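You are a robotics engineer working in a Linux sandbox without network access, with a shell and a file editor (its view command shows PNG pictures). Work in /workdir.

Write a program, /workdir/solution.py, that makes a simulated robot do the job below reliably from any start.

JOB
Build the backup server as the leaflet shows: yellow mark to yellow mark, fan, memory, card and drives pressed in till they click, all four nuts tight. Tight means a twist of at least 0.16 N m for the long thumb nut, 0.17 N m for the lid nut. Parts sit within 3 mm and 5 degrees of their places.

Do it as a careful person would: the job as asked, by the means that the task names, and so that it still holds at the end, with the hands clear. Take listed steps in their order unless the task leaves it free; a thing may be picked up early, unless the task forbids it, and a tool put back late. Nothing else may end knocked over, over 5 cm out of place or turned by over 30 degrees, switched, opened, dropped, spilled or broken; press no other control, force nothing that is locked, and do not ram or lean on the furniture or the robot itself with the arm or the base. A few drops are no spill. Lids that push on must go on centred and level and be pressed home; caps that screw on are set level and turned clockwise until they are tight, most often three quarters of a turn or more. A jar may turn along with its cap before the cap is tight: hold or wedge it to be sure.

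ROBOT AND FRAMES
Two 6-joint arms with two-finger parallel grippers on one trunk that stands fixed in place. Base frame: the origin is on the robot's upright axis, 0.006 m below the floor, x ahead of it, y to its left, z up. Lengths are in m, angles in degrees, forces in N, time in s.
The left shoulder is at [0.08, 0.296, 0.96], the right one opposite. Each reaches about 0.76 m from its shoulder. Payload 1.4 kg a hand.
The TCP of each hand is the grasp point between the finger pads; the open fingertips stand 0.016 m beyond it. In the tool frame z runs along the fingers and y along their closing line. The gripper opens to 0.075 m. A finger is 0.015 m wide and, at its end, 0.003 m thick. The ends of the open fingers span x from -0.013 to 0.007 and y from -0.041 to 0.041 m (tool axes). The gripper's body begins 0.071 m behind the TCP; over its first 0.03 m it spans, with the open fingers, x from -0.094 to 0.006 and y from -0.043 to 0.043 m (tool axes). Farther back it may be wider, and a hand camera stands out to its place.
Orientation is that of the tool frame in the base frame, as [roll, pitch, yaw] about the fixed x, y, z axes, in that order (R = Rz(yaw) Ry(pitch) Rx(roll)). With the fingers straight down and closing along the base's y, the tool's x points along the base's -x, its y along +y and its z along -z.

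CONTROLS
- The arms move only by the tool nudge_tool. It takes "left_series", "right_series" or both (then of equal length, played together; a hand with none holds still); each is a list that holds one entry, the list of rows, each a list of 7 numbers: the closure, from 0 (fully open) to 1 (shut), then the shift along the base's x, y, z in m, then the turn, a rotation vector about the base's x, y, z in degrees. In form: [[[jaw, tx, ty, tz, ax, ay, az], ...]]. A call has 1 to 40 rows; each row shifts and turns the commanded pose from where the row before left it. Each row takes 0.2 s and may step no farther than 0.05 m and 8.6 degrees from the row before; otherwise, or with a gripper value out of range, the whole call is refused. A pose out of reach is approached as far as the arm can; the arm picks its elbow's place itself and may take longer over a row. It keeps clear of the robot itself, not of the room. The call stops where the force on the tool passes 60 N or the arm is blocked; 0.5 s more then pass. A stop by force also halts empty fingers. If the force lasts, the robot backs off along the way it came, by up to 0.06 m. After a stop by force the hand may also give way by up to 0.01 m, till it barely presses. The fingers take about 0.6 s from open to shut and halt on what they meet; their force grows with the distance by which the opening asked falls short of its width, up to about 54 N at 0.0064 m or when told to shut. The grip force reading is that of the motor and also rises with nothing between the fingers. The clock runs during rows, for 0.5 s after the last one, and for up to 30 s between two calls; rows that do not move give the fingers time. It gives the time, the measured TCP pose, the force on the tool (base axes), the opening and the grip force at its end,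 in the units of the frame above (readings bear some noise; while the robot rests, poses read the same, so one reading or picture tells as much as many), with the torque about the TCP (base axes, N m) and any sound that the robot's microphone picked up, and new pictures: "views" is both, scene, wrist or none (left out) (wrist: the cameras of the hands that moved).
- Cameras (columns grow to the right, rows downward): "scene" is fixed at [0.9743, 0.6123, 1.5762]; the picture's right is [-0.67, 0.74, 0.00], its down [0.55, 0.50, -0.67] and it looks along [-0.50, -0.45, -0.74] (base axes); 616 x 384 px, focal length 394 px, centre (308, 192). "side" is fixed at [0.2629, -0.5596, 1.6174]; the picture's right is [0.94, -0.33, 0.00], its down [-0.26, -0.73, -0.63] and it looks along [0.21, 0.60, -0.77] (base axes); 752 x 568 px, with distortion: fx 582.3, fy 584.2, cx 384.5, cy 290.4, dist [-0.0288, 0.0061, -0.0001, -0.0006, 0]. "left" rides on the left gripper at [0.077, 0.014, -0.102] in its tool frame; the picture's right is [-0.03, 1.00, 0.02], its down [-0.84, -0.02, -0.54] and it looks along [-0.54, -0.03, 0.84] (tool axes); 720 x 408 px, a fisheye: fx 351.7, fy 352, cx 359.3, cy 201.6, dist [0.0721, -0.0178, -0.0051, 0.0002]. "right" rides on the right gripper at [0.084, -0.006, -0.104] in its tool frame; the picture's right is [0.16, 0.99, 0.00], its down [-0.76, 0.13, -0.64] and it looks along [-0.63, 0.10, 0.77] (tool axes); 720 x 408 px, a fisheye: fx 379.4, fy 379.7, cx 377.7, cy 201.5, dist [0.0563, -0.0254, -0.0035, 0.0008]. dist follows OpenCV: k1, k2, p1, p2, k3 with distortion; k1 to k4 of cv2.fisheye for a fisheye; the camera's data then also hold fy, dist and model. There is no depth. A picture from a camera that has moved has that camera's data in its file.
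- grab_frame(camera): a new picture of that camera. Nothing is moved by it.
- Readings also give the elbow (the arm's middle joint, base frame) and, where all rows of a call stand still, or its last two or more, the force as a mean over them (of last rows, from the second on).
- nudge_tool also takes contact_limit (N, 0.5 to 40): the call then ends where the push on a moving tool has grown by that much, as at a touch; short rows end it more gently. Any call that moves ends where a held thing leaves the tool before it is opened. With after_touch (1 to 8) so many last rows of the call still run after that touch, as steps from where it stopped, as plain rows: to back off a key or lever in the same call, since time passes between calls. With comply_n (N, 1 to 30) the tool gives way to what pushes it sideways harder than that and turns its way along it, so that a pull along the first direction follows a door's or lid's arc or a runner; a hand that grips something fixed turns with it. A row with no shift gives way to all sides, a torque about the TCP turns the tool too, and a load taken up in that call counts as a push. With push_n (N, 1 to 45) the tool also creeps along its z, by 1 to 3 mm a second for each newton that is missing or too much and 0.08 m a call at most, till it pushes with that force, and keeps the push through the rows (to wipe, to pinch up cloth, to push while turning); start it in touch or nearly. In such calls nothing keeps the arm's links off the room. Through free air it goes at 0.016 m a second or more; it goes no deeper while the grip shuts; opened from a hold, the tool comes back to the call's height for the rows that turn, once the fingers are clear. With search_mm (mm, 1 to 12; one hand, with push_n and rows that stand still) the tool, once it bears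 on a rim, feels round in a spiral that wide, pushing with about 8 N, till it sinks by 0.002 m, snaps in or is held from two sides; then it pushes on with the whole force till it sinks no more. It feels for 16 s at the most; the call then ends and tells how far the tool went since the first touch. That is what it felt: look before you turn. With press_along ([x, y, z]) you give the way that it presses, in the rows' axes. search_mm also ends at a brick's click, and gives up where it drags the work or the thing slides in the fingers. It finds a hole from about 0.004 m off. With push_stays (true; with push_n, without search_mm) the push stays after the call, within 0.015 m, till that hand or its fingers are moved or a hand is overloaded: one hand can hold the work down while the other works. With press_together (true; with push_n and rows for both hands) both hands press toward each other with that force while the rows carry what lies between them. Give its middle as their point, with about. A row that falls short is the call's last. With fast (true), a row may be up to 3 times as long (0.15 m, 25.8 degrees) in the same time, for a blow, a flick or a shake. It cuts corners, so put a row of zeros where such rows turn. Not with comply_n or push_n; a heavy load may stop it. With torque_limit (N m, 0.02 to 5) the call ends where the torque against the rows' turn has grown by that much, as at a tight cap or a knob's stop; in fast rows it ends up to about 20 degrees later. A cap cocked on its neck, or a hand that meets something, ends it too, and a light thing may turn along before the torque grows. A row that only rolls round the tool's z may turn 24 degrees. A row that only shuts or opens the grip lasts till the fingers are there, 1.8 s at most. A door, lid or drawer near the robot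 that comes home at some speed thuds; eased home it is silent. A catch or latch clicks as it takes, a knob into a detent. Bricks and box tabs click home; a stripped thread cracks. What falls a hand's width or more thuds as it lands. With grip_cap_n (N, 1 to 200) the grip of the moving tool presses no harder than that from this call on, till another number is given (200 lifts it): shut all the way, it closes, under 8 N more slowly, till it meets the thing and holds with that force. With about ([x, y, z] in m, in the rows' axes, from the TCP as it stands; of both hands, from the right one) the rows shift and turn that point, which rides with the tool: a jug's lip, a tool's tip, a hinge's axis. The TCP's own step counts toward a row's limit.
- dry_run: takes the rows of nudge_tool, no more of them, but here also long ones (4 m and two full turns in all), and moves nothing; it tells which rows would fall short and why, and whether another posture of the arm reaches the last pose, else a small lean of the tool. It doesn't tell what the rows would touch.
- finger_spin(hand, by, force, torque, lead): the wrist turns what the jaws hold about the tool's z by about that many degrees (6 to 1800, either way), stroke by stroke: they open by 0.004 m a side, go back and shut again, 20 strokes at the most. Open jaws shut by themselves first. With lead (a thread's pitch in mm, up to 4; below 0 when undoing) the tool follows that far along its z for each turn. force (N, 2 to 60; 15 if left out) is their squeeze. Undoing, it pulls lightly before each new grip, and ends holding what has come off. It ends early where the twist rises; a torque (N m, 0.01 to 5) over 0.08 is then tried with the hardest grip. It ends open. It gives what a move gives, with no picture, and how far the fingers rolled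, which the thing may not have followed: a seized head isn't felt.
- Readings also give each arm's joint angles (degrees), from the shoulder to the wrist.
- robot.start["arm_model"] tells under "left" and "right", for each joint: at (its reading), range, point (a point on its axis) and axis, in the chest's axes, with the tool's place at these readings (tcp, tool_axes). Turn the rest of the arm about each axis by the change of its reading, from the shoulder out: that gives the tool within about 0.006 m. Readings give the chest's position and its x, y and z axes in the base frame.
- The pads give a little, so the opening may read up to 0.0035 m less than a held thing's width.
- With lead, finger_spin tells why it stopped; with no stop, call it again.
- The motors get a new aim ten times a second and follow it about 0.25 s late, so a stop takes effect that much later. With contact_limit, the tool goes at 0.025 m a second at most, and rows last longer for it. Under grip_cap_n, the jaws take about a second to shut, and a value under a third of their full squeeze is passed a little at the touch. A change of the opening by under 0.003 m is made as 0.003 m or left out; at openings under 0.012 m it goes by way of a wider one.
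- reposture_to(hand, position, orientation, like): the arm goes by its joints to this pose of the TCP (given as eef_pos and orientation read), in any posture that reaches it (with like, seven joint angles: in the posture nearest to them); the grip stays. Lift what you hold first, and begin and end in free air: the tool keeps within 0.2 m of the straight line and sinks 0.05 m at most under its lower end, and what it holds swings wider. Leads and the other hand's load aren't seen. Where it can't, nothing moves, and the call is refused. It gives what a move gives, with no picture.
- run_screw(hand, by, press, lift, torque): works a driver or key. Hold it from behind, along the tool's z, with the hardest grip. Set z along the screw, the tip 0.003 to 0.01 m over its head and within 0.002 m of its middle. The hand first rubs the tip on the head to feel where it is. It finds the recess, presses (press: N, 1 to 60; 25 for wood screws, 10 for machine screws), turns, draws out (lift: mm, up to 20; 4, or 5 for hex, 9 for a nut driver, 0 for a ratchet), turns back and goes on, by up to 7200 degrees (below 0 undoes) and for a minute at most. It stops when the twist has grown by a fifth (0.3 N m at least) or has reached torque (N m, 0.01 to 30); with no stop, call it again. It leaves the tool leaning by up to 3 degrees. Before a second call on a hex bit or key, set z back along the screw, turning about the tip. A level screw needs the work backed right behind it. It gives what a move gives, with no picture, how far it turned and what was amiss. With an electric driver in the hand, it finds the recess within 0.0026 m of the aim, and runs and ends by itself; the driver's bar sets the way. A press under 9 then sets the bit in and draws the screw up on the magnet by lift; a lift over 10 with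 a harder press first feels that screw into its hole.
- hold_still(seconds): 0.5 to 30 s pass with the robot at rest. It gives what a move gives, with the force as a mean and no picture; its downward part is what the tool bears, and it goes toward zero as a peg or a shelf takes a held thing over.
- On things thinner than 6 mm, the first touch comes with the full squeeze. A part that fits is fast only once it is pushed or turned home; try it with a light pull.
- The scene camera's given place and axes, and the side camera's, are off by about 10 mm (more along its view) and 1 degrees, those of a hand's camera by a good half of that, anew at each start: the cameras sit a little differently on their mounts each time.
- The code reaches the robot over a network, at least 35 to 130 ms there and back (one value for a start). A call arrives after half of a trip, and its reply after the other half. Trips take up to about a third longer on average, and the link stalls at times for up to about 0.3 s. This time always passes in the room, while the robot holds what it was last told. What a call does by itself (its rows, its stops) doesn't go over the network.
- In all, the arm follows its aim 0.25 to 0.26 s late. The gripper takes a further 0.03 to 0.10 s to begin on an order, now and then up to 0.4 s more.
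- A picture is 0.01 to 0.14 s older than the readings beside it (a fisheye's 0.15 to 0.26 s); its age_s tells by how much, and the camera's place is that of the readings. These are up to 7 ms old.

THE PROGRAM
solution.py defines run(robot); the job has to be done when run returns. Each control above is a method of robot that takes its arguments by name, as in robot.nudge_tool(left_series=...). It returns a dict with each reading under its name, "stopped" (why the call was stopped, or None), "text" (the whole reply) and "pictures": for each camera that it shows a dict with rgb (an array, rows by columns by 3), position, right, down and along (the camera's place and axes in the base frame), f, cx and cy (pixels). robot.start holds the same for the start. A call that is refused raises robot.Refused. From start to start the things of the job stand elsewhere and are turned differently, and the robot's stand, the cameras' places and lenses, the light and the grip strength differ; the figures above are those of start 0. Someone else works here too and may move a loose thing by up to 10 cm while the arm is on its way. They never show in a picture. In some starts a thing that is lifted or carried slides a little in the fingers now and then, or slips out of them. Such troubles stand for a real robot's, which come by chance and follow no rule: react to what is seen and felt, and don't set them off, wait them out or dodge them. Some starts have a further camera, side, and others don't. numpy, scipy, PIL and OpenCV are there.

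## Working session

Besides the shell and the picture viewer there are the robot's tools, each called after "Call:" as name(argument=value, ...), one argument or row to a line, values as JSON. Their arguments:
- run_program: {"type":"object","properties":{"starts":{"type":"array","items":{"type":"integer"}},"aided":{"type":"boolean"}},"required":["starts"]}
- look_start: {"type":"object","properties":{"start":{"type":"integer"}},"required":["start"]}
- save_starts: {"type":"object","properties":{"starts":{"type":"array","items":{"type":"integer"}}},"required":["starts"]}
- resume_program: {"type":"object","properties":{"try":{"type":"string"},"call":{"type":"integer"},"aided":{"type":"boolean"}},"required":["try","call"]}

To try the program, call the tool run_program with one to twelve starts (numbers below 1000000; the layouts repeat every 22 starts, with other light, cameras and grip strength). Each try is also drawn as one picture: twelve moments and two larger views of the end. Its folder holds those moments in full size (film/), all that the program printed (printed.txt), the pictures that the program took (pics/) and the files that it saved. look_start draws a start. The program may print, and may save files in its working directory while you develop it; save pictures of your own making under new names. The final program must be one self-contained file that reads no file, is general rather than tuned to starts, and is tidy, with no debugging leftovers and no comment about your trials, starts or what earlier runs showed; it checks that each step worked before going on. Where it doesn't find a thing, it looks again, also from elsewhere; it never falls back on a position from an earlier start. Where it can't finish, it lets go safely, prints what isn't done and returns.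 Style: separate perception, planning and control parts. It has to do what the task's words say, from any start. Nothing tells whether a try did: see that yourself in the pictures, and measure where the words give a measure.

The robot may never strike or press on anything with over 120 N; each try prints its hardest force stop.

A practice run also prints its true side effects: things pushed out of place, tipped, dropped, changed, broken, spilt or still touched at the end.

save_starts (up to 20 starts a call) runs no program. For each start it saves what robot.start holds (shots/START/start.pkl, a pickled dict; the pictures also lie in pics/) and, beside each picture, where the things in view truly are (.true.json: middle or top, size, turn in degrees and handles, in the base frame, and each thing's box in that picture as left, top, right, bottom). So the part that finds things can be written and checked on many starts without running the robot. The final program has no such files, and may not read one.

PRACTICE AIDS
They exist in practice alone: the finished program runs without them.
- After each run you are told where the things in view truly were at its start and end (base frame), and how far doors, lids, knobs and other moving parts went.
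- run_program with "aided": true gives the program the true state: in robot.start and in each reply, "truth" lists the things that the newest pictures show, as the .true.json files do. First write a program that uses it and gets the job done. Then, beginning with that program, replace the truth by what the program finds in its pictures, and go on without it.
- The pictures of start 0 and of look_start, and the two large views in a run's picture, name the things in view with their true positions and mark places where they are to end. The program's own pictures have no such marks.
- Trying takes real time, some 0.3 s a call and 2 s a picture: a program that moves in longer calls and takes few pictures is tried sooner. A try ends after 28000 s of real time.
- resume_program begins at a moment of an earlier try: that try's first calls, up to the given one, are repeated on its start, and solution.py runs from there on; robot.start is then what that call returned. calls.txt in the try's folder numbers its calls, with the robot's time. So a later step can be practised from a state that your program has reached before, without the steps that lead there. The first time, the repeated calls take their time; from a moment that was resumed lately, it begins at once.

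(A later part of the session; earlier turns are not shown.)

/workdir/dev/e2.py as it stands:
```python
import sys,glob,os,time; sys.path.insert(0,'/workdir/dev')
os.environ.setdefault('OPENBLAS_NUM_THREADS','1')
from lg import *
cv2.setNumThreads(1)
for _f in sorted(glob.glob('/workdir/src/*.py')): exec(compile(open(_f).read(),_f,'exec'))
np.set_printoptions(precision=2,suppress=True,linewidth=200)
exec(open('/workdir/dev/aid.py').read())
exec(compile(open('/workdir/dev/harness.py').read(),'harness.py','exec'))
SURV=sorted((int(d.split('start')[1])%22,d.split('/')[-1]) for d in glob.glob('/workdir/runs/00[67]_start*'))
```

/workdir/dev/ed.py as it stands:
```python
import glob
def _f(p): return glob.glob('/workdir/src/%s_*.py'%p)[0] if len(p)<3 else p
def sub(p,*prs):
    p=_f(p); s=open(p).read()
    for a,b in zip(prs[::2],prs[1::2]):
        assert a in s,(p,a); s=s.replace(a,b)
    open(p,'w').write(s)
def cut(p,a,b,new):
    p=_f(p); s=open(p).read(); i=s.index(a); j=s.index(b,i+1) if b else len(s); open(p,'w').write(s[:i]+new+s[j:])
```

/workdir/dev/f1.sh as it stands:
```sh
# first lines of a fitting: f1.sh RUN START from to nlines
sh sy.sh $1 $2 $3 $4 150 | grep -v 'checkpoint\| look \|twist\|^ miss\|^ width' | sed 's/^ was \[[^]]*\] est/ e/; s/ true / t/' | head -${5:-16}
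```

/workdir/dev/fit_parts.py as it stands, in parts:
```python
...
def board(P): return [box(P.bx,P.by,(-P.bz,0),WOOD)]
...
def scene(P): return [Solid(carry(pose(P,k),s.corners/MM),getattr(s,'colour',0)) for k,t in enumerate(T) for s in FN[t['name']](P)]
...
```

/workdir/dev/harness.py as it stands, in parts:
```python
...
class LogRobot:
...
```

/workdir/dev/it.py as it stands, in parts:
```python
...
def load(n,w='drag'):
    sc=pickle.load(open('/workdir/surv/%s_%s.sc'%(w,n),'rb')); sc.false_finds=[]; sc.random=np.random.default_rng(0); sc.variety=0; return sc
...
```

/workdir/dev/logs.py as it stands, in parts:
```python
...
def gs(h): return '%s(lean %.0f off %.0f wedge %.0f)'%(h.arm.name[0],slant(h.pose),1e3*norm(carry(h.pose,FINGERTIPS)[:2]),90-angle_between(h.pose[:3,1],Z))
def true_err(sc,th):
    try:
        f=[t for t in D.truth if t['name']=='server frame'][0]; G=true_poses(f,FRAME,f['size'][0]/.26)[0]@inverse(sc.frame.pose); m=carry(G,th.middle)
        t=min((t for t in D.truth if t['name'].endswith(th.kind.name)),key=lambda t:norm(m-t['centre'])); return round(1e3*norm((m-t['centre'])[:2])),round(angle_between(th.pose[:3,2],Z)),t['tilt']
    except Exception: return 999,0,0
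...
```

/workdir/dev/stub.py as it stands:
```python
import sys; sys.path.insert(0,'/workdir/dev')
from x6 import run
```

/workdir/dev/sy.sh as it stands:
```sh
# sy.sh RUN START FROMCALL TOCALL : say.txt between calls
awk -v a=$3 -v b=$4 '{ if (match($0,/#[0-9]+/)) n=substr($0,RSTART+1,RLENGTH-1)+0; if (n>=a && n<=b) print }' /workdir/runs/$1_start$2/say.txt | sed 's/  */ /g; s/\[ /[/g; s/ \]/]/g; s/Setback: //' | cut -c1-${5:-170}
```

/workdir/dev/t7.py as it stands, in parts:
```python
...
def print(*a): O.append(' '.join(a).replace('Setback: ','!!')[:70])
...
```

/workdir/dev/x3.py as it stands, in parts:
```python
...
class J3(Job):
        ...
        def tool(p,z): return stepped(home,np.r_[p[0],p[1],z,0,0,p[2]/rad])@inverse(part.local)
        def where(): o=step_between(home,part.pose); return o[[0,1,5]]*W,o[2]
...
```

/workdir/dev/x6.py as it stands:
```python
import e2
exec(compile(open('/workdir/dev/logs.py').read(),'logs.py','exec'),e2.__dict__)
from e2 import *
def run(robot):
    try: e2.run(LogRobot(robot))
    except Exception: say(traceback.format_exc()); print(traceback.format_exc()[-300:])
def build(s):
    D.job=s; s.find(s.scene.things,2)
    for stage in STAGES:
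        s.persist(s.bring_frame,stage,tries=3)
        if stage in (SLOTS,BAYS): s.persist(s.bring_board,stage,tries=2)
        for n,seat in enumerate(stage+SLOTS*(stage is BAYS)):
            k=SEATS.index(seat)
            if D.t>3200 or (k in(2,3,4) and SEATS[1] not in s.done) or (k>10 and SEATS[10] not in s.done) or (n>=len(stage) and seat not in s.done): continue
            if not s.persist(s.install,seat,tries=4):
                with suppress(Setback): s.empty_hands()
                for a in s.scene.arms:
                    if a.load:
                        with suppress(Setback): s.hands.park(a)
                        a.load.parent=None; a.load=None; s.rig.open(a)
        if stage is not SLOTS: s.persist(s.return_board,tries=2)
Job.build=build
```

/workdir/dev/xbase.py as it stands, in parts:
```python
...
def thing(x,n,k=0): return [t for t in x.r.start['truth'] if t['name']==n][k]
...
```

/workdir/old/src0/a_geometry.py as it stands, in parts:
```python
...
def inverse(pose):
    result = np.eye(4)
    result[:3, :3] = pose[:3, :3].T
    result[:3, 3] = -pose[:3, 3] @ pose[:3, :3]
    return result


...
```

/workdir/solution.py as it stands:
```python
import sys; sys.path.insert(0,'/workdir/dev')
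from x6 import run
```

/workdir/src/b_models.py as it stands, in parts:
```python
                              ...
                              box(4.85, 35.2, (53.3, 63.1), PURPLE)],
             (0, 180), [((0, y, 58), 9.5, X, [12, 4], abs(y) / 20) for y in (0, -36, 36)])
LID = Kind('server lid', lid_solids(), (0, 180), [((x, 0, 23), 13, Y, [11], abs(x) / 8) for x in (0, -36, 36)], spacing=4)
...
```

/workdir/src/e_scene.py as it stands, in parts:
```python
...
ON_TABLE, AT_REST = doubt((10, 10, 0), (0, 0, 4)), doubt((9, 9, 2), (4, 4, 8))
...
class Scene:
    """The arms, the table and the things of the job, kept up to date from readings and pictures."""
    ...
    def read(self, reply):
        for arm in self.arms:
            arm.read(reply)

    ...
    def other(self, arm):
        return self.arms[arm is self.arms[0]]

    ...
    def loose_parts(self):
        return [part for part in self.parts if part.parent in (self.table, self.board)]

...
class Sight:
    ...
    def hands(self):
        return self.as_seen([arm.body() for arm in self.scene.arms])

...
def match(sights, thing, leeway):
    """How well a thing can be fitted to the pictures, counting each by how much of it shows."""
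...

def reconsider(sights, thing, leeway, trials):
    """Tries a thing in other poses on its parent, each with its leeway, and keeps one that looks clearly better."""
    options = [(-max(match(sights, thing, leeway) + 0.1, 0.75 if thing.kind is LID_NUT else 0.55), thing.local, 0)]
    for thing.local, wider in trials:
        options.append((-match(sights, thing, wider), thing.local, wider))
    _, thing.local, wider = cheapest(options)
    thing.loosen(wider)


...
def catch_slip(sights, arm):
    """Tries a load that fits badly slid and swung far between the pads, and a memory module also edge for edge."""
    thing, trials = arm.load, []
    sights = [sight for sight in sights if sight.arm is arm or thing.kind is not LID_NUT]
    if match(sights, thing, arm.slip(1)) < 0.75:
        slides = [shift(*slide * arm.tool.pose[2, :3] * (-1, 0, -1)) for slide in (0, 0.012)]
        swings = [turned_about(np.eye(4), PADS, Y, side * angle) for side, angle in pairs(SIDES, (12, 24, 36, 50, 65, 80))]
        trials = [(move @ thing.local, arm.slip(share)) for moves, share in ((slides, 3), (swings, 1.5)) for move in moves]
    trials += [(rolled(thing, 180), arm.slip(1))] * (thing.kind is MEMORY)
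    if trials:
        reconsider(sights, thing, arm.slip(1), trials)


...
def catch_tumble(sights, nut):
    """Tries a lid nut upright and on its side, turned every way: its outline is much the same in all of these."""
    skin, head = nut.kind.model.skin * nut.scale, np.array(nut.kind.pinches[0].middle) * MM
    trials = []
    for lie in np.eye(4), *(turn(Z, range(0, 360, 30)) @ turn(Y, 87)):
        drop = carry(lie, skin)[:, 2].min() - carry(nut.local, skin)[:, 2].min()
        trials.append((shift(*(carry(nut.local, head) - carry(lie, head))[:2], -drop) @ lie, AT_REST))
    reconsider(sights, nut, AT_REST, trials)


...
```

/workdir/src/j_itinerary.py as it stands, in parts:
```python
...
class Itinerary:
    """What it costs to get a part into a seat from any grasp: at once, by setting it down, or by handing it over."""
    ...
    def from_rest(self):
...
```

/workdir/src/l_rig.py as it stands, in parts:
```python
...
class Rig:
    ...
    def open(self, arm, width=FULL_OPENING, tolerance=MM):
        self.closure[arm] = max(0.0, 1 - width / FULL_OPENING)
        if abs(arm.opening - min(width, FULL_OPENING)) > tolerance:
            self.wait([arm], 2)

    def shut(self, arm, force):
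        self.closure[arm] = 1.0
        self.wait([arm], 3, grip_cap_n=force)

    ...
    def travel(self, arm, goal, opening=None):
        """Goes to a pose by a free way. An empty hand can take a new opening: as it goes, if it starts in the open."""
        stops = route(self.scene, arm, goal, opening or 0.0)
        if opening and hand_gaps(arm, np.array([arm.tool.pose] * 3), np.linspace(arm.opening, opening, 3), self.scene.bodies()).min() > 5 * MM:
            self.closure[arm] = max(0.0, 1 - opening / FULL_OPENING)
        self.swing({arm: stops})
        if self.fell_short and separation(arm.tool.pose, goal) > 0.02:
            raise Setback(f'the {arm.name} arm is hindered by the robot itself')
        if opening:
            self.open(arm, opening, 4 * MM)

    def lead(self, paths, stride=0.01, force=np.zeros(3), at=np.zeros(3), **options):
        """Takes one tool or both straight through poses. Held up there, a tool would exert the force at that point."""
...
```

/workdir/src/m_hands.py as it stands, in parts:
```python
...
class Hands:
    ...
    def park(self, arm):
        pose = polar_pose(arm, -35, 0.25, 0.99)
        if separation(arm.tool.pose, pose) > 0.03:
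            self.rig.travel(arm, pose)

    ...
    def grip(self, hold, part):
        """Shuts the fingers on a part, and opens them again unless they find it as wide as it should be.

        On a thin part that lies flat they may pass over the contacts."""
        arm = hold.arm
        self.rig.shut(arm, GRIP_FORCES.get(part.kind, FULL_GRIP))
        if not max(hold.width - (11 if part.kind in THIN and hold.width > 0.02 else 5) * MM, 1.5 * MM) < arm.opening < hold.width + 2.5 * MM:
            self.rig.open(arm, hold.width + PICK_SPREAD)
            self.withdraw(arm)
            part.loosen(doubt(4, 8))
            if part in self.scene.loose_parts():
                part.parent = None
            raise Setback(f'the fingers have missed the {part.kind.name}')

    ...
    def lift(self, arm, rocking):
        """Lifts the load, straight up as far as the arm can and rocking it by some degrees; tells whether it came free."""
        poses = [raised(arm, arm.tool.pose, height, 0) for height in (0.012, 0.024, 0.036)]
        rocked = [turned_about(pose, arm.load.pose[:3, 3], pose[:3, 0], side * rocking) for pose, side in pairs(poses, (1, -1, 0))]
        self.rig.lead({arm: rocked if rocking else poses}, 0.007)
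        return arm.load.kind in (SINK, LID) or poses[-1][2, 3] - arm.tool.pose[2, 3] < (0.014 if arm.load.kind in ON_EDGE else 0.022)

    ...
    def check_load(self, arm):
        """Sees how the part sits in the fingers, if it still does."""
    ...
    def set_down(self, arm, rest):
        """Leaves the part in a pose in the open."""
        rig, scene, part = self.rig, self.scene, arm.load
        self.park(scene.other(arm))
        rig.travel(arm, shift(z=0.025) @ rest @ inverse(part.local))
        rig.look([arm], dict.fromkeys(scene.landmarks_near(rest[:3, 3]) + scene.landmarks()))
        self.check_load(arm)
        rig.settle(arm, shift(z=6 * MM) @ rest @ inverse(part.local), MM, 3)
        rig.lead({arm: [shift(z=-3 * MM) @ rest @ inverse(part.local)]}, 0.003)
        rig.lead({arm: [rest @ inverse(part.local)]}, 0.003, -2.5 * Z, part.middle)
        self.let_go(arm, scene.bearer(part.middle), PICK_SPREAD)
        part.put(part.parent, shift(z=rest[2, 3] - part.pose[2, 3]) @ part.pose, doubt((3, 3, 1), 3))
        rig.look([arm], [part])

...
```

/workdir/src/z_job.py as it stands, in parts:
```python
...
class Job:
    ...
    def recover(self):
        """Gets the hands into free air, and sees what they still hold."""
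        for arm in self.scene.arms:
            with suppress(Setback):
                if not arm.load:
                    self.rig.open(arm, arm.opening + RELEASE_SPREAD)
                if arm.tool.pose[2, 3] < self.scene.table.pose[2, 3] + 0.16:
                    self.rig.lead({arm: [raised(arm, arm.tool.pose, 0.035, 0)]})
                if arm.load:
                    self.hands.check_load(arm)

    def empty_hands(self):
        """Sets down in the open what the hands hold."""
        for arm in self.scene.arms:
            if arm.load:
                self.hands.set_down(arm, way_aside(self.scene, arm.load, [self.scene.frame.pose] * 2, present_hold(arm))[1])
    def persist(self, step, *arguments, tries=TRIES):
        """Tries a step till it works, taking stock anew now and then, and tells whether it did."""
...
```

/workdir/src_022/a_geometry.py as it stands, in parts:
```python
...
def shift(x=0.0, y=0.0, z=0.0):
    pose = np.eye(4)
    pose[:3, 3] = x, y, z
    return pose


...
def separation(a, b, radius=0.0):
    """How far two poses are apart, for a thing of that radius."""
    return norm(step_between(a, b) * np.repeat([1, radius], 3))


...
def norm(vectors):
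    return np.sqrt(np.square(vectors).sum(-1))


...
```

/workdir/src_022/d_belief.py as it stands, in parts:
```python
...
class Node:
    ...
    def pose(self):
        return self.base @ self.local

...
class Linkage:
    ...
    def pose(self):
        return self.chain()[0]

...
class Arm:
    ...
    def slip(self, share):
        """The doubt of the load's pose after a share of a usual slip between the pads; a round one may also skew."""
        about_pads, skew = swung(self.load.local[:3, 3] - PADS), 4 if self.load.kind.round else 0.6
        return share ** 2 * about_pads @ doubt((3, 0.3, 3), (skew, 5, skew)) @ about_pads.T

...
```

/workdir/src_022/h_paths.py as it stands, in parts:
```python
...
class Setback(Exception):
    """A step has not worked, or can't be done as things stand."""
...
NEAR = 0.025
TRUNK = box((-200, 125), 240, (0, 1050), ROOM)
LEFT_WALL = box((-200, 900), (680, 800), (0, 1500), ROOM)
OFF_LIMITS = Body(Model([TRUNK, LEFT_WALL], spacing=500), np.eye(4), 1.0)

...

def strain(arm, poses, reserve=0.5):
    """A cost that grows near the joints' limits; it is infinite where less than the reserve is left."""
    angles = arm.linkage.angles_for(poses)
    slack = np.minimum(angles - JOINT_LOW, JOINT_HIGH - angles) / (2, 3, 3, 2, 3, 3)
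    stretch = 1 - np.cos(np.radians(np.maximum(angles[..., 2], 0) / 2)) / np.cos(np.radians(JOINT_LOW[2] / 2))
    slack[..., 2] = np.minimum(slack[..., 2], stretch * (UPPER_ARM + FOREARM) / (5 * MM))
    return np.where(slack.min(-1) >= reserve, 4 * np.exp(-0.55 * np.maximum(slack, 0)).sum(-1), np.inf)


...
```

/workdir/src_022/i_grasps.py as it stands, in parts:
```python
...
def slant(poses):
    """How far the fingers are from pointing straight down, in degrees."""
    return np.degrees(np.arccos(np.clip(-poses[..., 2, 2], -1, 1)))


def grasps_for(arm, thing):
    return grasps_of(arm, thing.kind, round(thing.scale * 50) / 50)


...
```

View /workdir/v/a.png

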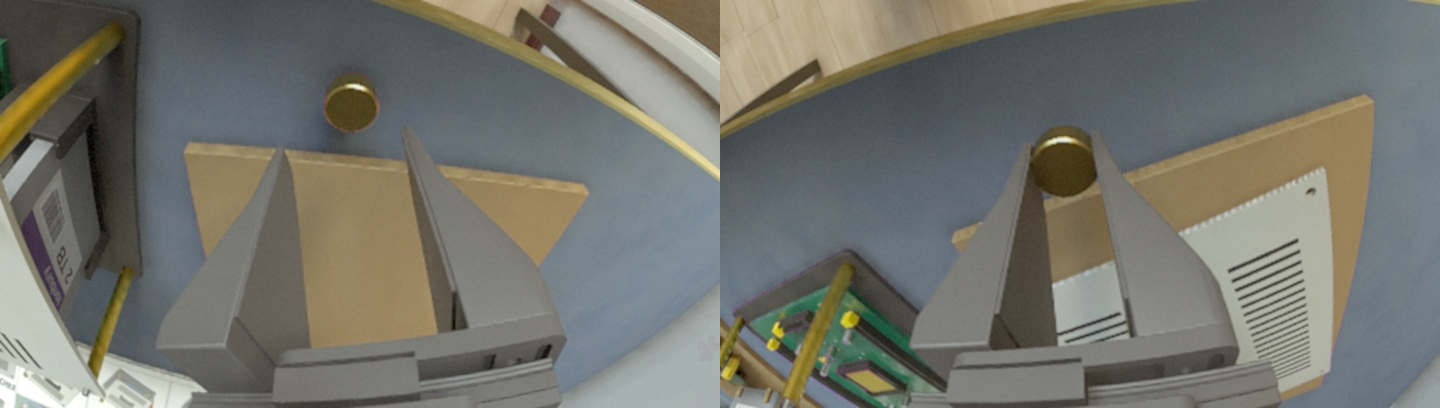

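```bash
cd /workdir/dev && cat > /tmp/e.py <<'EOF'
from ed import *
sub('e', '''def reconsider(sights, thing, leeway, trials):
    """Tries a thing in other poses on its parent, each with its leeway, and keeps one that looks clearly better."""
    options = [(-max(match(sights, thing, leeway) + 0.1, 0.75 if thing.kind is LID_NUT else 0.55), thing.local, 0)]''',
'''def reconsider(sights, thing, leeway, trials, margin=0.1, least=0.55):
    """Tries a thing in other poses on its parent, each with its leeway, and keeps one that looks clearly better."""
    options = [(-max(match(sights, thing, leeway) + margin, least), thing.local, 0)]''',
'''    if trials:
        reconsider(sights, thing, arm.slip(1), trials)''', '''    if trials:
        reconsider(sights, thing, arm.slip(1), trials, *(0.16, 0.8) if thing.kind is LID_NUT else ())''',
'''    reconsider(sights, nut, AT_REST, trials)''', '''    reconsider(sights, nut, AT_REST, trials, least=0.75)''')
sub('h', '''    """A cost that grows near the joints' limits; it is infinite where less than the reserve is left."""''',
'''    """A cost that grows near the joints' limits and the trunk; it is infinite where less than the reserve is left."""''',
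'''    return np.where(slack.min(-1) >= reserve''', '''    slack[..., 0] = np.minimum(slack[..., 0], trunk_gap(arm, angles) / (5 * MM))
    return np.where(slack.min(-1) >= reserve''',
'''def strain(''', '''def trunk_gap(arm, angles):
    """The gap between the trunk and the forearm, from its middle on."""
    swing, shoulder, elbow = np.moveaxis(np.radians(angles[..., :3]), -1, 0)
    lengths = FOREARM * np.reshape((0.4, 0.7, 1), (3,) + (1,) * swing.ndim)
    out = 0.02 + UPPER_ARM * np.sin(shoulder) + lengths * np.sin(shoulder + elbow)
    up = UPPER_ARM * np.cos(shoulder) + lengths * np.cos(shoulder + elbow)
    points = arm.linkage.root + np.stack([out * np.cos(swing), out * np.sin(swing), up], -1)
    return norm(np.maximum(abs(points) - TRUNK_CORNER, 0)).min(0) - 0.052


def strain(''', '''TRUNK = box((-200, 125), 240, (0, 1050), ROOM)
''', '''TRUNK = box((-200, 125), 240, (0, 1050), ROOM)
TRUNK_CORNER = np.array([0.125, 0.12, 1.05])
''')
sub('l', '''        if self.fell_short and separation(arm.tool.pose, goal) > 0.02:
''', '''        if self.fell_short and separation(arm.tool.pose, goal) > 0.02:
            apart = norm(stops - arm.linkage.angles)
            passed = np.argmin(apart[:-1] + apart[1:] - norm(np.diff(stops, axis=0)))
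            self.swing({arm: [arm.linkage.angles, *stops[passed::-1]]})
''', '''        """Goes to a pose by a free way. An empty hand can take a new opening: as it goes, if it starts in the open."""''',
'''        """Goes to a pose by a free way, and back again if the robot itself is in the way.

        An empty hand can take a new opening: as it goes, if it starts in the open."""''')
sub('m', '''        rig.lead({arm: [shift(z=-3 * MM) @ rest @ inverse(part.local)]}, 0.003)
''', '''        rig.lead({arm: [shift(z=-3 * MM) @ rest @ inverse(part.local)]}, 0.003)
        if part.pose[2, 3] > rest[2, 3] + (5 if rig.fell_short else 12) * MM:
            raise Setback(f'the {part.kind.name} does not come down on the table')
''', '''        arm = hold.arm
        self.rig.shut(arm, GRIP_FORCES.get(part.kind, FULL_GRIP))
''', '''        arm = hold.arm
        if part.kind in ON_EDGE and part.parent is self.scene.board or part.kind is PROCESSOR:
            self.rig.shut(arm, GENTLE_GRIP)
        self.rig.shut(arm, GRIP_FORCES.get(part.kind, FULL_GRIP))
''')
sub('b', '''             (0, 180), [((0, y, 58), 9.5, X, [12, 4], abs(y) / 20) for y in (0, -36, 36)])''',
'''             (0, 180), [*(((0, y, 58), 9.5, X, [12, 4], abs(y) / 20) for y in (0, -36, 36)), ((0, 0, 35), 70, Z, [2.5], 12)])''')
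sub('z', '''                if arm.load:
                    self.hands.check_load(arm)
''', '''                if arm.load:
                    self.hands.check_load(arm)
        for arm in self.scene.arms:
            with suppress(Setback):
                if self.scene.other(arm).load:
                    self.hands.park(arm)
''')
EOF
PYTHONPATH=. python /tmp/e.py; grep -n "^def box" -A12 ../src/*.py | cut -c1-160 | head -16; grep -n "def bearer" -A10 ../src/e_scene.py; grep -n "pinches" ../src/*.py | grep -v b_models | cut -c1-150
```

```text
../src/a_geometry.py:160:def box(xs, ys, zs, colour, plain=False):
../src/a_geometry.py-161-    """A box between the given bounds; a single number stands for that far to both sides."""
../src/a_geometry.py-162-    bounds = [(-b, b) if np.isscalar(b) else b for b in (xs, ys, zs)]
../src/a_geometry.py-163-    return Solid(list(pairs(*bounds)), colour, plain)
../src/a_geometry.py-164-
../src/a_geometry.py-165-
../src/a_geometry.py-166-def prism(outline, zs, colour, plain=False, rounding=0.0):
../src/a_geometry.py-167-    return Solid([(x, y, z) for z in zs for x, y in outline], colour, plain, rounding)
../src/a_geometry.py-168-
../src/a_geometry.py-169-
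../src/a_geometry.py-170-def cylinder(x, y, radius, zs, colour, plain=False):
../src/a_geometry.py-171-    angles = np.linspace(0, 2 * np.pi, 24 if radius > 5 else 12, endpoint=False)
../src/a_geometry.py-172-    return prism(list(zip(x + radius * np.cos(angles), y + radius * np.sin(angles))), zs, colour, plain, radius)
81:    def bearer(self, point):
82-        """What bears a loose part at a point: the parts board, or else the table."""
83-        half = PARTS_BOARD.model.corners.max(0) * self.scale - 0.004
84-        return self.board if self.board.found and (abs(carry(inverse(self.board.pose), point)) < half)[:2].all() else self.table
85-
86-    def riders(self, thing):
87-        return [part for part in self.parts if part.parent is thing]
88-
89-    def landmarks(self):
90-        """The frame, and the topmost of the large parts built into it."""
91-        return [self.frame] + [part for part in (self.sink, self.lid) if part.parent is self.frame][-1:]
../src/e_scene.py:263:    skin, head = nut.kind.model.skin * nut.scale, np.array(nut.kind.pinches[0].middle) * MM
../src/i_grasps.py:18:    for (middle, width, line, bites, cost), sign, lean in pairs(kind.pinches, SIDES, (*range(-180, 180, 10), -45, 45)):
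../src/i_grasps.py:118:    bodies, pinch = scene.bodies(without=[nut]), nut.kind.pinches[0]
../src/p_nuts.py:26:        return carry(self.arm.tool.pose @ inverse(self.hold.pose), np.array(self.nut.kind.pinches[0].middle) * MM)
```

```bash
cd /workdir/dev && cat > /tmp/e.py <<'EOF'
from ed import *
sub('h', '''TRUNK = box((-200, 125), 240, (0, 1050), ROOM)
TRUNK_CORNER = np.array([0.125, 0.12, 1.05])
''', '''TRUNK_CORNER = np.array([125, 240, 1050])
TRUNK = box(*TRUNK_CORNER, ROOM)
''', "abs(points) - TRUNK_CORNER, 0", "abs(points) - TRUNK_CORNER * MM, 0")
sub('m', "        if part.kind in ON_EDGE and part.parent is self.scene.board or part.kind is PROCESSOR:\n", "        if part.parent is self.scene.board:\n",
'''        On a thin part that lies flat they may pass over the contacts."""''', '''        They close slowly where they could jerk the board. On a thin part that lies flat they may pass over the contacts."""''')
EOF
PYTHONPATH=. python /tmp/e.py; cat > /tmp/t.py <<'EOF'
from e2 import *
import pickle
out,ok=pickle.load(open('/tmp/bd.pk','rb'))
st=pickle.load(open(sorted(glob.glob('/workdir/shots/*/start.pkl'))[0],'rb'))
sc=Scene(st)
def ang(r): a=np.delete(np.array(r),2,-1); a[...,4]=(a[...,4]-90); return a+(0,0,-13.73,13.73,0,0)
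for i,a in enumerate(sc.arms):
    g=trunk_gap(a,ang([o[2+i] for o in ok]))*1e3; k=np.argsort(g); print(g[k[[0,5,20,50,100,300,1000]]],{ok[j][0] for j in k[:100]})
EOF
PYTHONPATH=. python /tmp/t.py; ls ../runs/023_start169 | grep -v '^o_\|^sc_' | tr '\n' ' '; cat t7.py | cut -c1-240
```

```text
calls.txt ck_ov0_112.pkl ck_ov10_924.pkl ck_ov11_961.pkl ck_ov12_1059.pkl ck_ov1_179.pkl ck_ov2_223.pkl ck_ov3_405.pkl ck_ov4_581.pkl ck_ov5_629.pkl ck_ov6_682.pkl ck_ov7_739.pkl ck_ov8_802.pkl ck_p0_163.pkl ck_p10_942.pkl ck_p11_1044.pkl ck_p12_1176.pkl ck_p1_205.pkl ck_p2_390.pkl ck_p3_562.pkl ck_p4_611.pkl ck_p5_665.pkl ck_p5_885.pkl ck_p6_716.pkl ck_p6_887.pkl ck_p7_765.pkl ck_p7_889.pkl ck_p8_842.pkl ck_p9_883.pkl ck_pbring_board_611.pkl ck_pbring_board_786.pkl ck_pbring_frame_611.pkl ck_pbring_frame_765.pkl ck_pbring_frame_909.pkl ck_pbring_frame_96.pkl ck_preturn_board_1176.pkl ck_preturn_board_611.pkl ck_preturn_board_909.pkl ck_survey_16.pkl ck_survey_39.pkl ck_survey_865.pkl ck_survey_883.pkl film film.png log.pk pics printed.txt rub.txt say.txt solution.py # whole job on a kinematic fake, from found scenes
from e2 import *
import e2
exec(open('logs.py').read().split('D.o=[]')[0])
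O=[]; say=lambda *a:None
def g(h): return '%s(%.0f,%.0f)'%(h.arm.name[0],slant(h.pose),1e3*norm(carry(h.pose,FINGERTIPS)[:2]))
Rig.look=lambda s,a,t,*u:list(t)
Job.look_round=lambda s:O.append('SURVEY')
Scene.lose=lambda s,p:None
@wrap(Hands,'reach_for')
def _(s,go,hold,part):
    D.width=hold.width; l=inverse(hold.pose); w=norm(sb(l,squared(part.kind,l))[3:]); O.append(g(hold)+('w%.0f'%w if w>3 else '')); go()
@wrap(Hands,'slide')
def _(s,go,th,way):
    D.width=th.kind.pinches[0].width*MM; O.append(('FRAME %.2f,%.2f,%.0f'%(*way[-1][:2,3],heading(way[-1][:,0]))) if th.kind is FRAME else 'BOARD %d,%d,%d'%tuple(sb(way[0],way[-1])[[0,1,5]]) if not (D.j.board_trail and way[-1] is D.j.board_
    if not (D.j.board_trail and way[-1] is D.j.board_trail[0]): pickle.dump(s.scene,open(D.f.replace('found','drag'),'wb'))
@wrap(Hands,'set_down')
def _(s,go,arm,rest):
    p=arm.load; O.append('dn' if rest[2,2]>.5 else 'LAY'); go(); p.put(p.parent,rest,doubt(1,1))
@wrap(Job,'pick_for')
def _(s,go,seat):
    b=pickle.dumps(s.scene)
    try: go()
    except Setback:
        f='/workdir/surv/fail_%s_%d.sc'%(D.f[-6:-3],SEATS.index(seat))
        if not s.scene.variety: open(f,'wb').write(b)
        raise
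@wrap(Hands,'rake')
def _(s,go,p):
    a=p.middle; go(); O.append('RAKE %s %s'%(((p.middle-a)*1e3).round()[:2],[round(slant(x.tool.pose)) for x in s.scene.arms]))
@wrap(Hands,'hand_over')
def _(s,go,*a): O.append('=>'); go()
@wrap(Itinerary,'from_hold')
def _(s,go,h,*a):
    r=go()
    if r.action=='seat' and r.cost>6: O.append('c%.0f'%r.cost)
    return r
@wrap(Hands,'watch')
def _(s,go,*a):
    r=go()
    if not r: O.append('NOWATCH')
    return r
def rd(s):
    s.come_on(); s.hands.withdraw(s.arm)
    if np.ptp(s.angles)<140 or slant(s.hold.pose)>17: O.append('sp%d/%.0f'%(np.ptp(s.angles),slant(s.hold.pose)))
    return True
Spanner.run_down=rd
Fitting.sink=Fitting.lay=lambda s:s.rig.lead({s.arm:[s.tool_at(offset(),0)]})
Fitting.rub=lambda s,*a:s.sink(); 
def po(s,*a): s.rig.clicked=True
Fitting.press_in=po
Hands.press_on=po
_p=print
def print(*a): O.append(' '.join(a).replace('Setback: ','!!')[:70])
e2.print=print
def one(f):
    O.clear(); sc=pickle.load(open(f,'rb')); t0=time.process_time(); S0=Scene; e2.Scene=lambda st:sc; rb=FakeRobot(sc); j=Job(rb); e2.Scene=S0
    D.f=f; D.j=j; P=j.persist
    def persist(step,*a,tries=2):
        n=len(O); P(step,*a,tries=3)
        if step==j.install:
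            seat=a[0]; o=O[n:]; del O[n:]
            if len(o)>1 or 'w' in ''.join(o): O.append('|%d:'%SEATS.index(seat)+' '.join(o))
            for a in sc.arms:
                if a.load: a.load.parent=None; a.load=None; j.rig.open(a)
            if seat not in j.placed: p=[p for p in sc.parts if p.kind is seat.kind and p.parent is not sc.frame][0]; p.put(sc.frame,sc.seat_pose(seat),doubt(1,1)); j.placed[seat]=p; j.clicked[seat]=seat.clicks
        return True
    j.persist=persist
    try:
        sc.false_finds=[]; sc.random=np.random.default_rng(0); sc.variety=0
        Survey.load_board(types.SimpleNamespace(scene=sc)); j.build()
    except Exception: O.append('\n'.join(l for l in traceback.format_exc().split('\n')[-7:] if '^^' not in l))
    return '%s t%.0f cpu%.0f '%(f[-6:-3],rb.t,time.process_time()-t0)+' '.join(O)
if __name__=='__main__':
    from multiprocessing import Pool
    with Pool(2,maxtasksperchild=1) as p:
        for o in p.imap(one,sorted(f for a in sys.argv[1:] for f in glob.glob('/workdir/surv/found_%s.sc'%a))): _p(o,flush=True)Traceback (most recent call last):
  File "/tmp/t.py", line 1, in <module>
    from e2 import *
  File "/workdir/dev/e2.py", line 3, in <module>
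    from lg import *
  File "/workdir/dev/lg.py", line 1, in <module>
    import pickle,numpy as np,cv2
ModuleNotFoundError: No module named 'cv2'
```

```bash
cd /workdir/dev && cp /tmp/t.py tt.py && python tt.py; grep -n "def checkpoint" -A16 harness.py | cut -c1-220; grep -l "restore" x*.py
```

```text
[-6.33  6.68 19.68 40.28 45.07 56.02 73.2 ] {'018_start100', '017_start70', '018_start99', '023_start166', '022_start160'}
[-23.01  -5.86  16.31  25.38  30.4   43.6   52.66] {'019_start117', '019_start131', '023_start170', '017_start70', '016_start78', '015_start32', '020_start152', '018_start98', '023_start171', '017_start87', '018_start94', '020_start145', '018_start104', '015_start11', '022_start160'}
32:def checkpoint(obj,name):
33-    pickle.dump((obj,D.truth),open('ck_%s_%d.pkl'%(name,D.n),'wb')); say('== checkpoint',name,'call',D.n,'t',D.t,'cpu %.0f'%time.process_time())
34-Rig.__getstate__=lambda s:{k:v for k,v in s.__dict__.items() if k!='robot'}
35-def read_log(run):
36-    with open('/workdir/runs/%s/log.pk'%run,'rb') as f:
37-        while True:
38-            try: yield pickle.load(f)
39-            except Exception: return
40-class FakeRobot:
41-    """kinematics only"""
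42-    class Refused(Exception): pass
43-    def __init__(s,scene):
44-        s.p={a.name:a.reading.copy() for a in scene.arms}; s.w={a.name:a.opening for a in scene.arms}; s.t=0; s.start=s.reply()
45-    def reply(s):
46-        from scipy.spatial.transform import Rotation as Ro
47-        r=dict(t=s.t,stopped=None,text='t:',pictures={})
48-        for h,p in s.p.items(): r.update({h+'_eef_pos':p[:3,3].tolist(),h+'_orientation':Ro.from_matrix(p[:3,:3]).as_euler('xyz',degrees=True),h+'_grip_width':s.w[h],h+'_ft_force':[0,0,0],h+'_mean force':[0,0,0],h+'_w
```

```bash
cd /workdir/dev && ls x*.py; grep -l "ck_" *.py | tr '\n' ' '; cat x5.py 2>/dev/null | head -30 | cut -c1-220; sed -n 1,31p harness.py | cut -c1-200
```

```text
x1.py
x2.py
x3.py
x4.py
x5.py
x6.py
xbase.py
harness.py p4.py q10.py q13.py sv.py t5.py t7.py x1.py from x1 import *
exec(compile(open('/workdir/dev/logs.py').read(),'logs.py','exec'))
Scene.overhang=lambda s,poses:0.30-carry(poses,FRAME.model.corners*s.scale)[...,0].min(-1)
class J5(Job):
    def __init__(s,robot):
        Job.__init__(s,robot); s.hands=Hands(s.rig)
    def survey(s):
        sc=s.scene; L=[s.rig.robot.start]
        for pp in SURVEY:
            s.rig.swing({a:[a.linkage.angles,a.linkage.backward(polar_pose(a,*p))] for a,p in zip(sc.arms,pp)})
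            L.append(s.rig.wait(sc.arms,views='wrist'))
        aided_init(sc,L)
    def drag(s):
        sc=s.scene; rig=s.rig; fr=sc.frame; way=frame_way(sc); say('way',*[np.r_[p[:2,3],heading(p[:,0])] for p in way])
        G=post_grasps(sc,way)
        for a in sc.arms: s.hands.park(a)
        for a,g in G.items():
            rig.travel(a,shift(z=.03)@fr.pose@g@shift(z=-APPROACH),.04); rig.look([a],[fr])
        for a,g in G.items(): rig.settle(a,fr.pose@g,MM,4)
        for a in G: rig.shut(a,25)
        P=[p for a,b in zip(way,way[1:]) for p in between(a,b,int(norm(step_between(a,b)*(1,1,1,0,0,.15))/.008)+1)]
        rig.lead({a:[p@inverse(way[0])@a.tool.pose for p in P] for a in G})
        fr.put(sc.table,shift(z=fr.pose[2,3]-way[-1][2,3])@way[-1],doubt((10,10,0),(0,0,3)))
        rig.lead({a:[a.tool.pose] for a in G})
        for a in G: rig.open(a,.04)
        for a in G: rig.lead({a:[raised(a,a.tool.pose,.07)]}); rig.look([a],[fr])
        for a in sc.arms: s.hands.park(a); rig.look([a],[fr,sc.board])
    def screw(s,part,seat):
        sp=Spanner(s.hands,part,seat); say('  spanner',sp.arm.name,'span',np.ptp(sp.angles),'lean',slant(sp.hold.pose)); sp.come_on()
        for k in range(16):
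# dev harness: logging robot, aided acquisition, checkpoints
PART_KINDS=tuple(s.kind for s in SEATS)
import pickle,time,traceback,copyreg,sys,types
_mod=types.ModuleType('sol'); _mod.__dict__.update({k:v for k,v in globals().items() if isinstance(v,type)}); sys.modules['sol']=_mod
for _k,_v in list(globals().items()):
    if isinstance(_v,type) and _v.__module__ in(__name__,'builtins','sol') and _k==_v.__name__: _v.__module__='sol'
def _kind(n): return [v for v in globals().values() if isinstance(v,Kind) and v.name==n][0]
_kind.__module__='sol'; _mod._kind=_kind
Kind.__reduce__=lambda s:(_kind,(s.name,))
class D: truth=[]; n=0; t=0; quiet=False
def say(*a):
    with open('say.txt','a') as f: print(*a,file=f)
class LogRobot:
    def __init__(s,robot):
        s.robot=robot; s.start=robot.start; s.Refused=robot.Refused; s.f=open('log.pk','wb'); s.note('start',{},robot.start)
    def note(s,name,kw,r):
        pickle.dump((name,kw,r),s.f); s.f.flush(); D.t=r.get('t',D.t); D.last=r
        if r.get('truth'): D.truth=r['truth']+[t for t in D.truth if sum(o['name']==t['name'] for o in r['truth'])<sum(k.name==t['name'] for k in PART_KINDS+(FRAME,))+(t['name'].endswith('board')) and
    def __getattr__(s,name):
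        def f(**kw):
            r=getattr(s.robot,name)(**kw); D.n+=1; s.note(name,kw,r)
            ex=[l for l in r['text'].split('\n') if not l.startswith(('t:','left_','right_','left joints allow','right joints allow','chest','stops so far','stopped'))]
            if (ex or r.get('stopped')) and name!='grab_frame': say('   #%d'%D.n,name,r.get('stopped'),'|',' / '.join(ex)[:400])
            return r
        return f
def true_rel(scene,th):
    """true middle of a thing in the frame's axes (nominal mm), yaw, tilt"""
    f=[t for t in D.truth if t['name']=='server frame'][0]; s0=f['size'][0]/.26
    t=min((t for t in D.truth if t['name']==th.kind.name),key=lambda t:norm(th.middle-t['centre']))
    p=carry(inverse(true_poses(f,FRAME,s0)[0]),t['centre'])/s0
    return np.r_[(p-turn(Z,t['yaw']-f['yaw'])[:3,:3]@th.kind.model.middle)*1000,wrapped(t['yaw']-f['yaw']),t['tilt']]
```

```bash
cd /workdir/dev && grep -n -B1 -A5 "ck_" x1.py | cut -c1-240 | head -14; cat > x7.py <<'EOF'
# resume from a checkpoint: res.txt = run checkpoint seats...
from x6 import *
def run(robot):
    r,ck,*seats=open('/workdir/dev/res.txt').read().split()
    j,D.truth=pickle.load(open('/workdir/runs/%s/ck_%s.pkl'%(r,ck),'rb'))
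    if isinstance(j,tuple): j=j[0]
    D.job=j; j.rig.robot=LogRobot(robot)
    try:
        for k in seats:
            if k.isdigit(): j.persist(j.install,SEATS[int(k)],tries=5)
            else: j.persist(getattr(j,k[:-1]),STAGES[int(k[-1])],tries=3)
    except Exception: say(traceback.format_exc()); print(traceback.format_exc()[-300:])
EOF
cat > /tmp/t.py <<'EOF'
from x6 import *
j,D.truth=pickle.load(open('/workdir/runs/023_start169/ck_survey_865.pkl','rb')); sc=j.scene
p=[p for p in sc.loose_parts() if p.kind is DRIVE][0]; print(p.pose,sc.scale,true_err(sc,p),p.parent is sc.board)
t=time.time(); m=Itinerary(sc,p,SEATS[9]).from_rest(); print(m.cost,m.action,m.hold and gs(m.hold),m.hold and slant(p.pose@m.hold.pose),time.time()-t)
for a in sc.arms: g=grasps_for(a,p); print(len(g.costs),(g.widths>.05).sum())
EOF
cp /tmp/t.py tt.py; python tt.py
```

```text
75-        for arm in sc.arms:
76:            g=grasps_for(arm,part); c,p=pick_costs(sc,arm,part); ok=np.flatnonzero(np.isfinite(c))
77-            if not len(ok): continue
78-            e=seat_costs(sc,arm,part,seat,g.poses[ok],g.widths[ok]).min(0); j=(c[ok]+e).argmin(); k=ok[j]
79-            if c[k]+e[j]<best[0]: best=c[k]+e[j],arm,p[k],g.widths[k],g.poses[k]
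80-        if len(best)==1: raise Setback('no plan')
81-        say('plan',part.kind.name,'cost %.1f'%best[0],best[1].name,'slant',slant(best[2]).round(),slant(best[4]).round())Traceback (most recent call last):
  File "/workdir/dev/tt.py", line 3, in <module>
    p=[p for p in sc.loose_parts() if p.kind is DRIVE][0]; print(p.pose,sc.scale,true_err(sc,p),p.parent is sc.board)
                                                           ~~~~~^^^^^^^^^^^^^^^^^^^^^^^^^^^^^^^^^^^^^^^^^^^^^^^^^^^^^
  File "logs.py", line 55, in print
    if not a[0].startswith('Setback'): _print(*a)
           ^^^^^^^^^^^^^^^
AttributeError: 'numpy.ndarray' object has no attribute 'startswith'
```

```bash
cd /workdir/dev && sed -i '1a import builtins; print=builtins.print' tt.py && python tt.py
```

```text
[[-0.11 -0.46 -0.88  0.63]
 [ 0.   -0.88  0.47 -0.26]
 [-0.99  0.05  0.1   0.75]
 [ 0.    0.    0.    1.  ]] 0.9545152487563434 (0, 85, 86) False
25.839018095094925 hand over r(lean 90 off 2 wedge 90) 37.6017011283475 9.630421876907349
420 76
420 76
```

```bash
cd /workdir && echo "023_start169 survey_865 9" > dev/res.txt && sed 's/x6/x7/' dev/stub.py > solution.py
```

```text
(no output)
```

Call:
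resume_program(
  try="023_start169",
  call=865,
  aided=true,
)

```text
start 169: the program ran to its end; ended at 1622 s after 99 calls; force stops 0; side effects: none; picture: runs/024_start169/film.png
truly, at the start (base frame, m): server frame middle [0.533, 0.004, 0.797], turned -84.0 degrees; processor middle [0.4, -0.238, 0.762], turned -153.0 degrees; heat sink middle [0.353, -0.378, 0.763], turned 172.0 degrees; server lid middle [0.494, 0.282, 0.768], turned -169.0 degrees; long thumb nut middle [0.462, -0.373, 0.772], turned -149.0 degrees; long thumb nut middle [0.542, -0.378, 0.772], turned -95.0 degrees; processor fan middle [0.519, -0.448, 0.756], turned -134.0 degrees; memory module middle [0.466, -0.28, 0.768], turned -86.0 degrees; memory module middle [0.504, -0.277, 0.768], turned -86.0 degrees; network card middle [0.542, -0.273, 0.779], turned -176.0 degrees; backup drive middle [0.583, -0.271, 0.786], turned 4.0 degrees; backup drive middle [0.639, -0.244, 0.786], turned 4.0 degrees; lid nut middle [0.342, 0.081, 0.753], turned 162.0 degrees; lid nut middle [0.318, 0.31, 0.762], turned -98.0 degrees; lid board middle [0.464, 0.271, 0.749], turned -82.0 degrees; server parts board middle [0.507, -0.31, 0.758], turned -86.0 degrees
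truly, at the end (base frame, m): server frame middle [0.388, -0.012, 0.797], turned -84.0 degrees; processor middle [0.386, 0.007, 0.764], turned -84.0 degrees; heat sink middle [0.387, 0.006, 0.778], turned -84.0 degrees; server lid middle [0.494, 0.282, 0.768], turned -169.0 degrees; long thumb nut middle [0.39, -0.035, 0.789], turned -129.0 degrees; long thumb nut middle [0.381, 0.048, 0.79], turned 119.0 degrees; processor fan middle [0.387, 0.006, 0.793], turned 6.0 degrees; memory module middle [0.443, 0.013, 0.774], turned -84.0 degrees; memory module middle [0.329, 0.001, 0.774], turned -84.0 degrees; network card middle [0.378, 0.085, 0.784], turned -84.0 degrees; backup drive middle [0.395, -0.081, 0.79], turned -84.0 degrees; backup drive middle [0.398, -0.109, 0.79], turned 96.0 degrees; lid nut middle [0.314, -0.306, 0.761], turned 162.0 degrees; lid nut middle [0.318, 0.31, 0.762], turned -98.0 degrees; server parts board middle [0.429, -0.315, 0.758], turned -85.0 degrees; lid board middle [0.464, 0.271, 0.749], turned -82.0 degrees
truly, parts that move: door lever turns from 0 (shut) to 40 (open) degrees: -0 at the start, -0 to -0 on the way, -0 at the end
```

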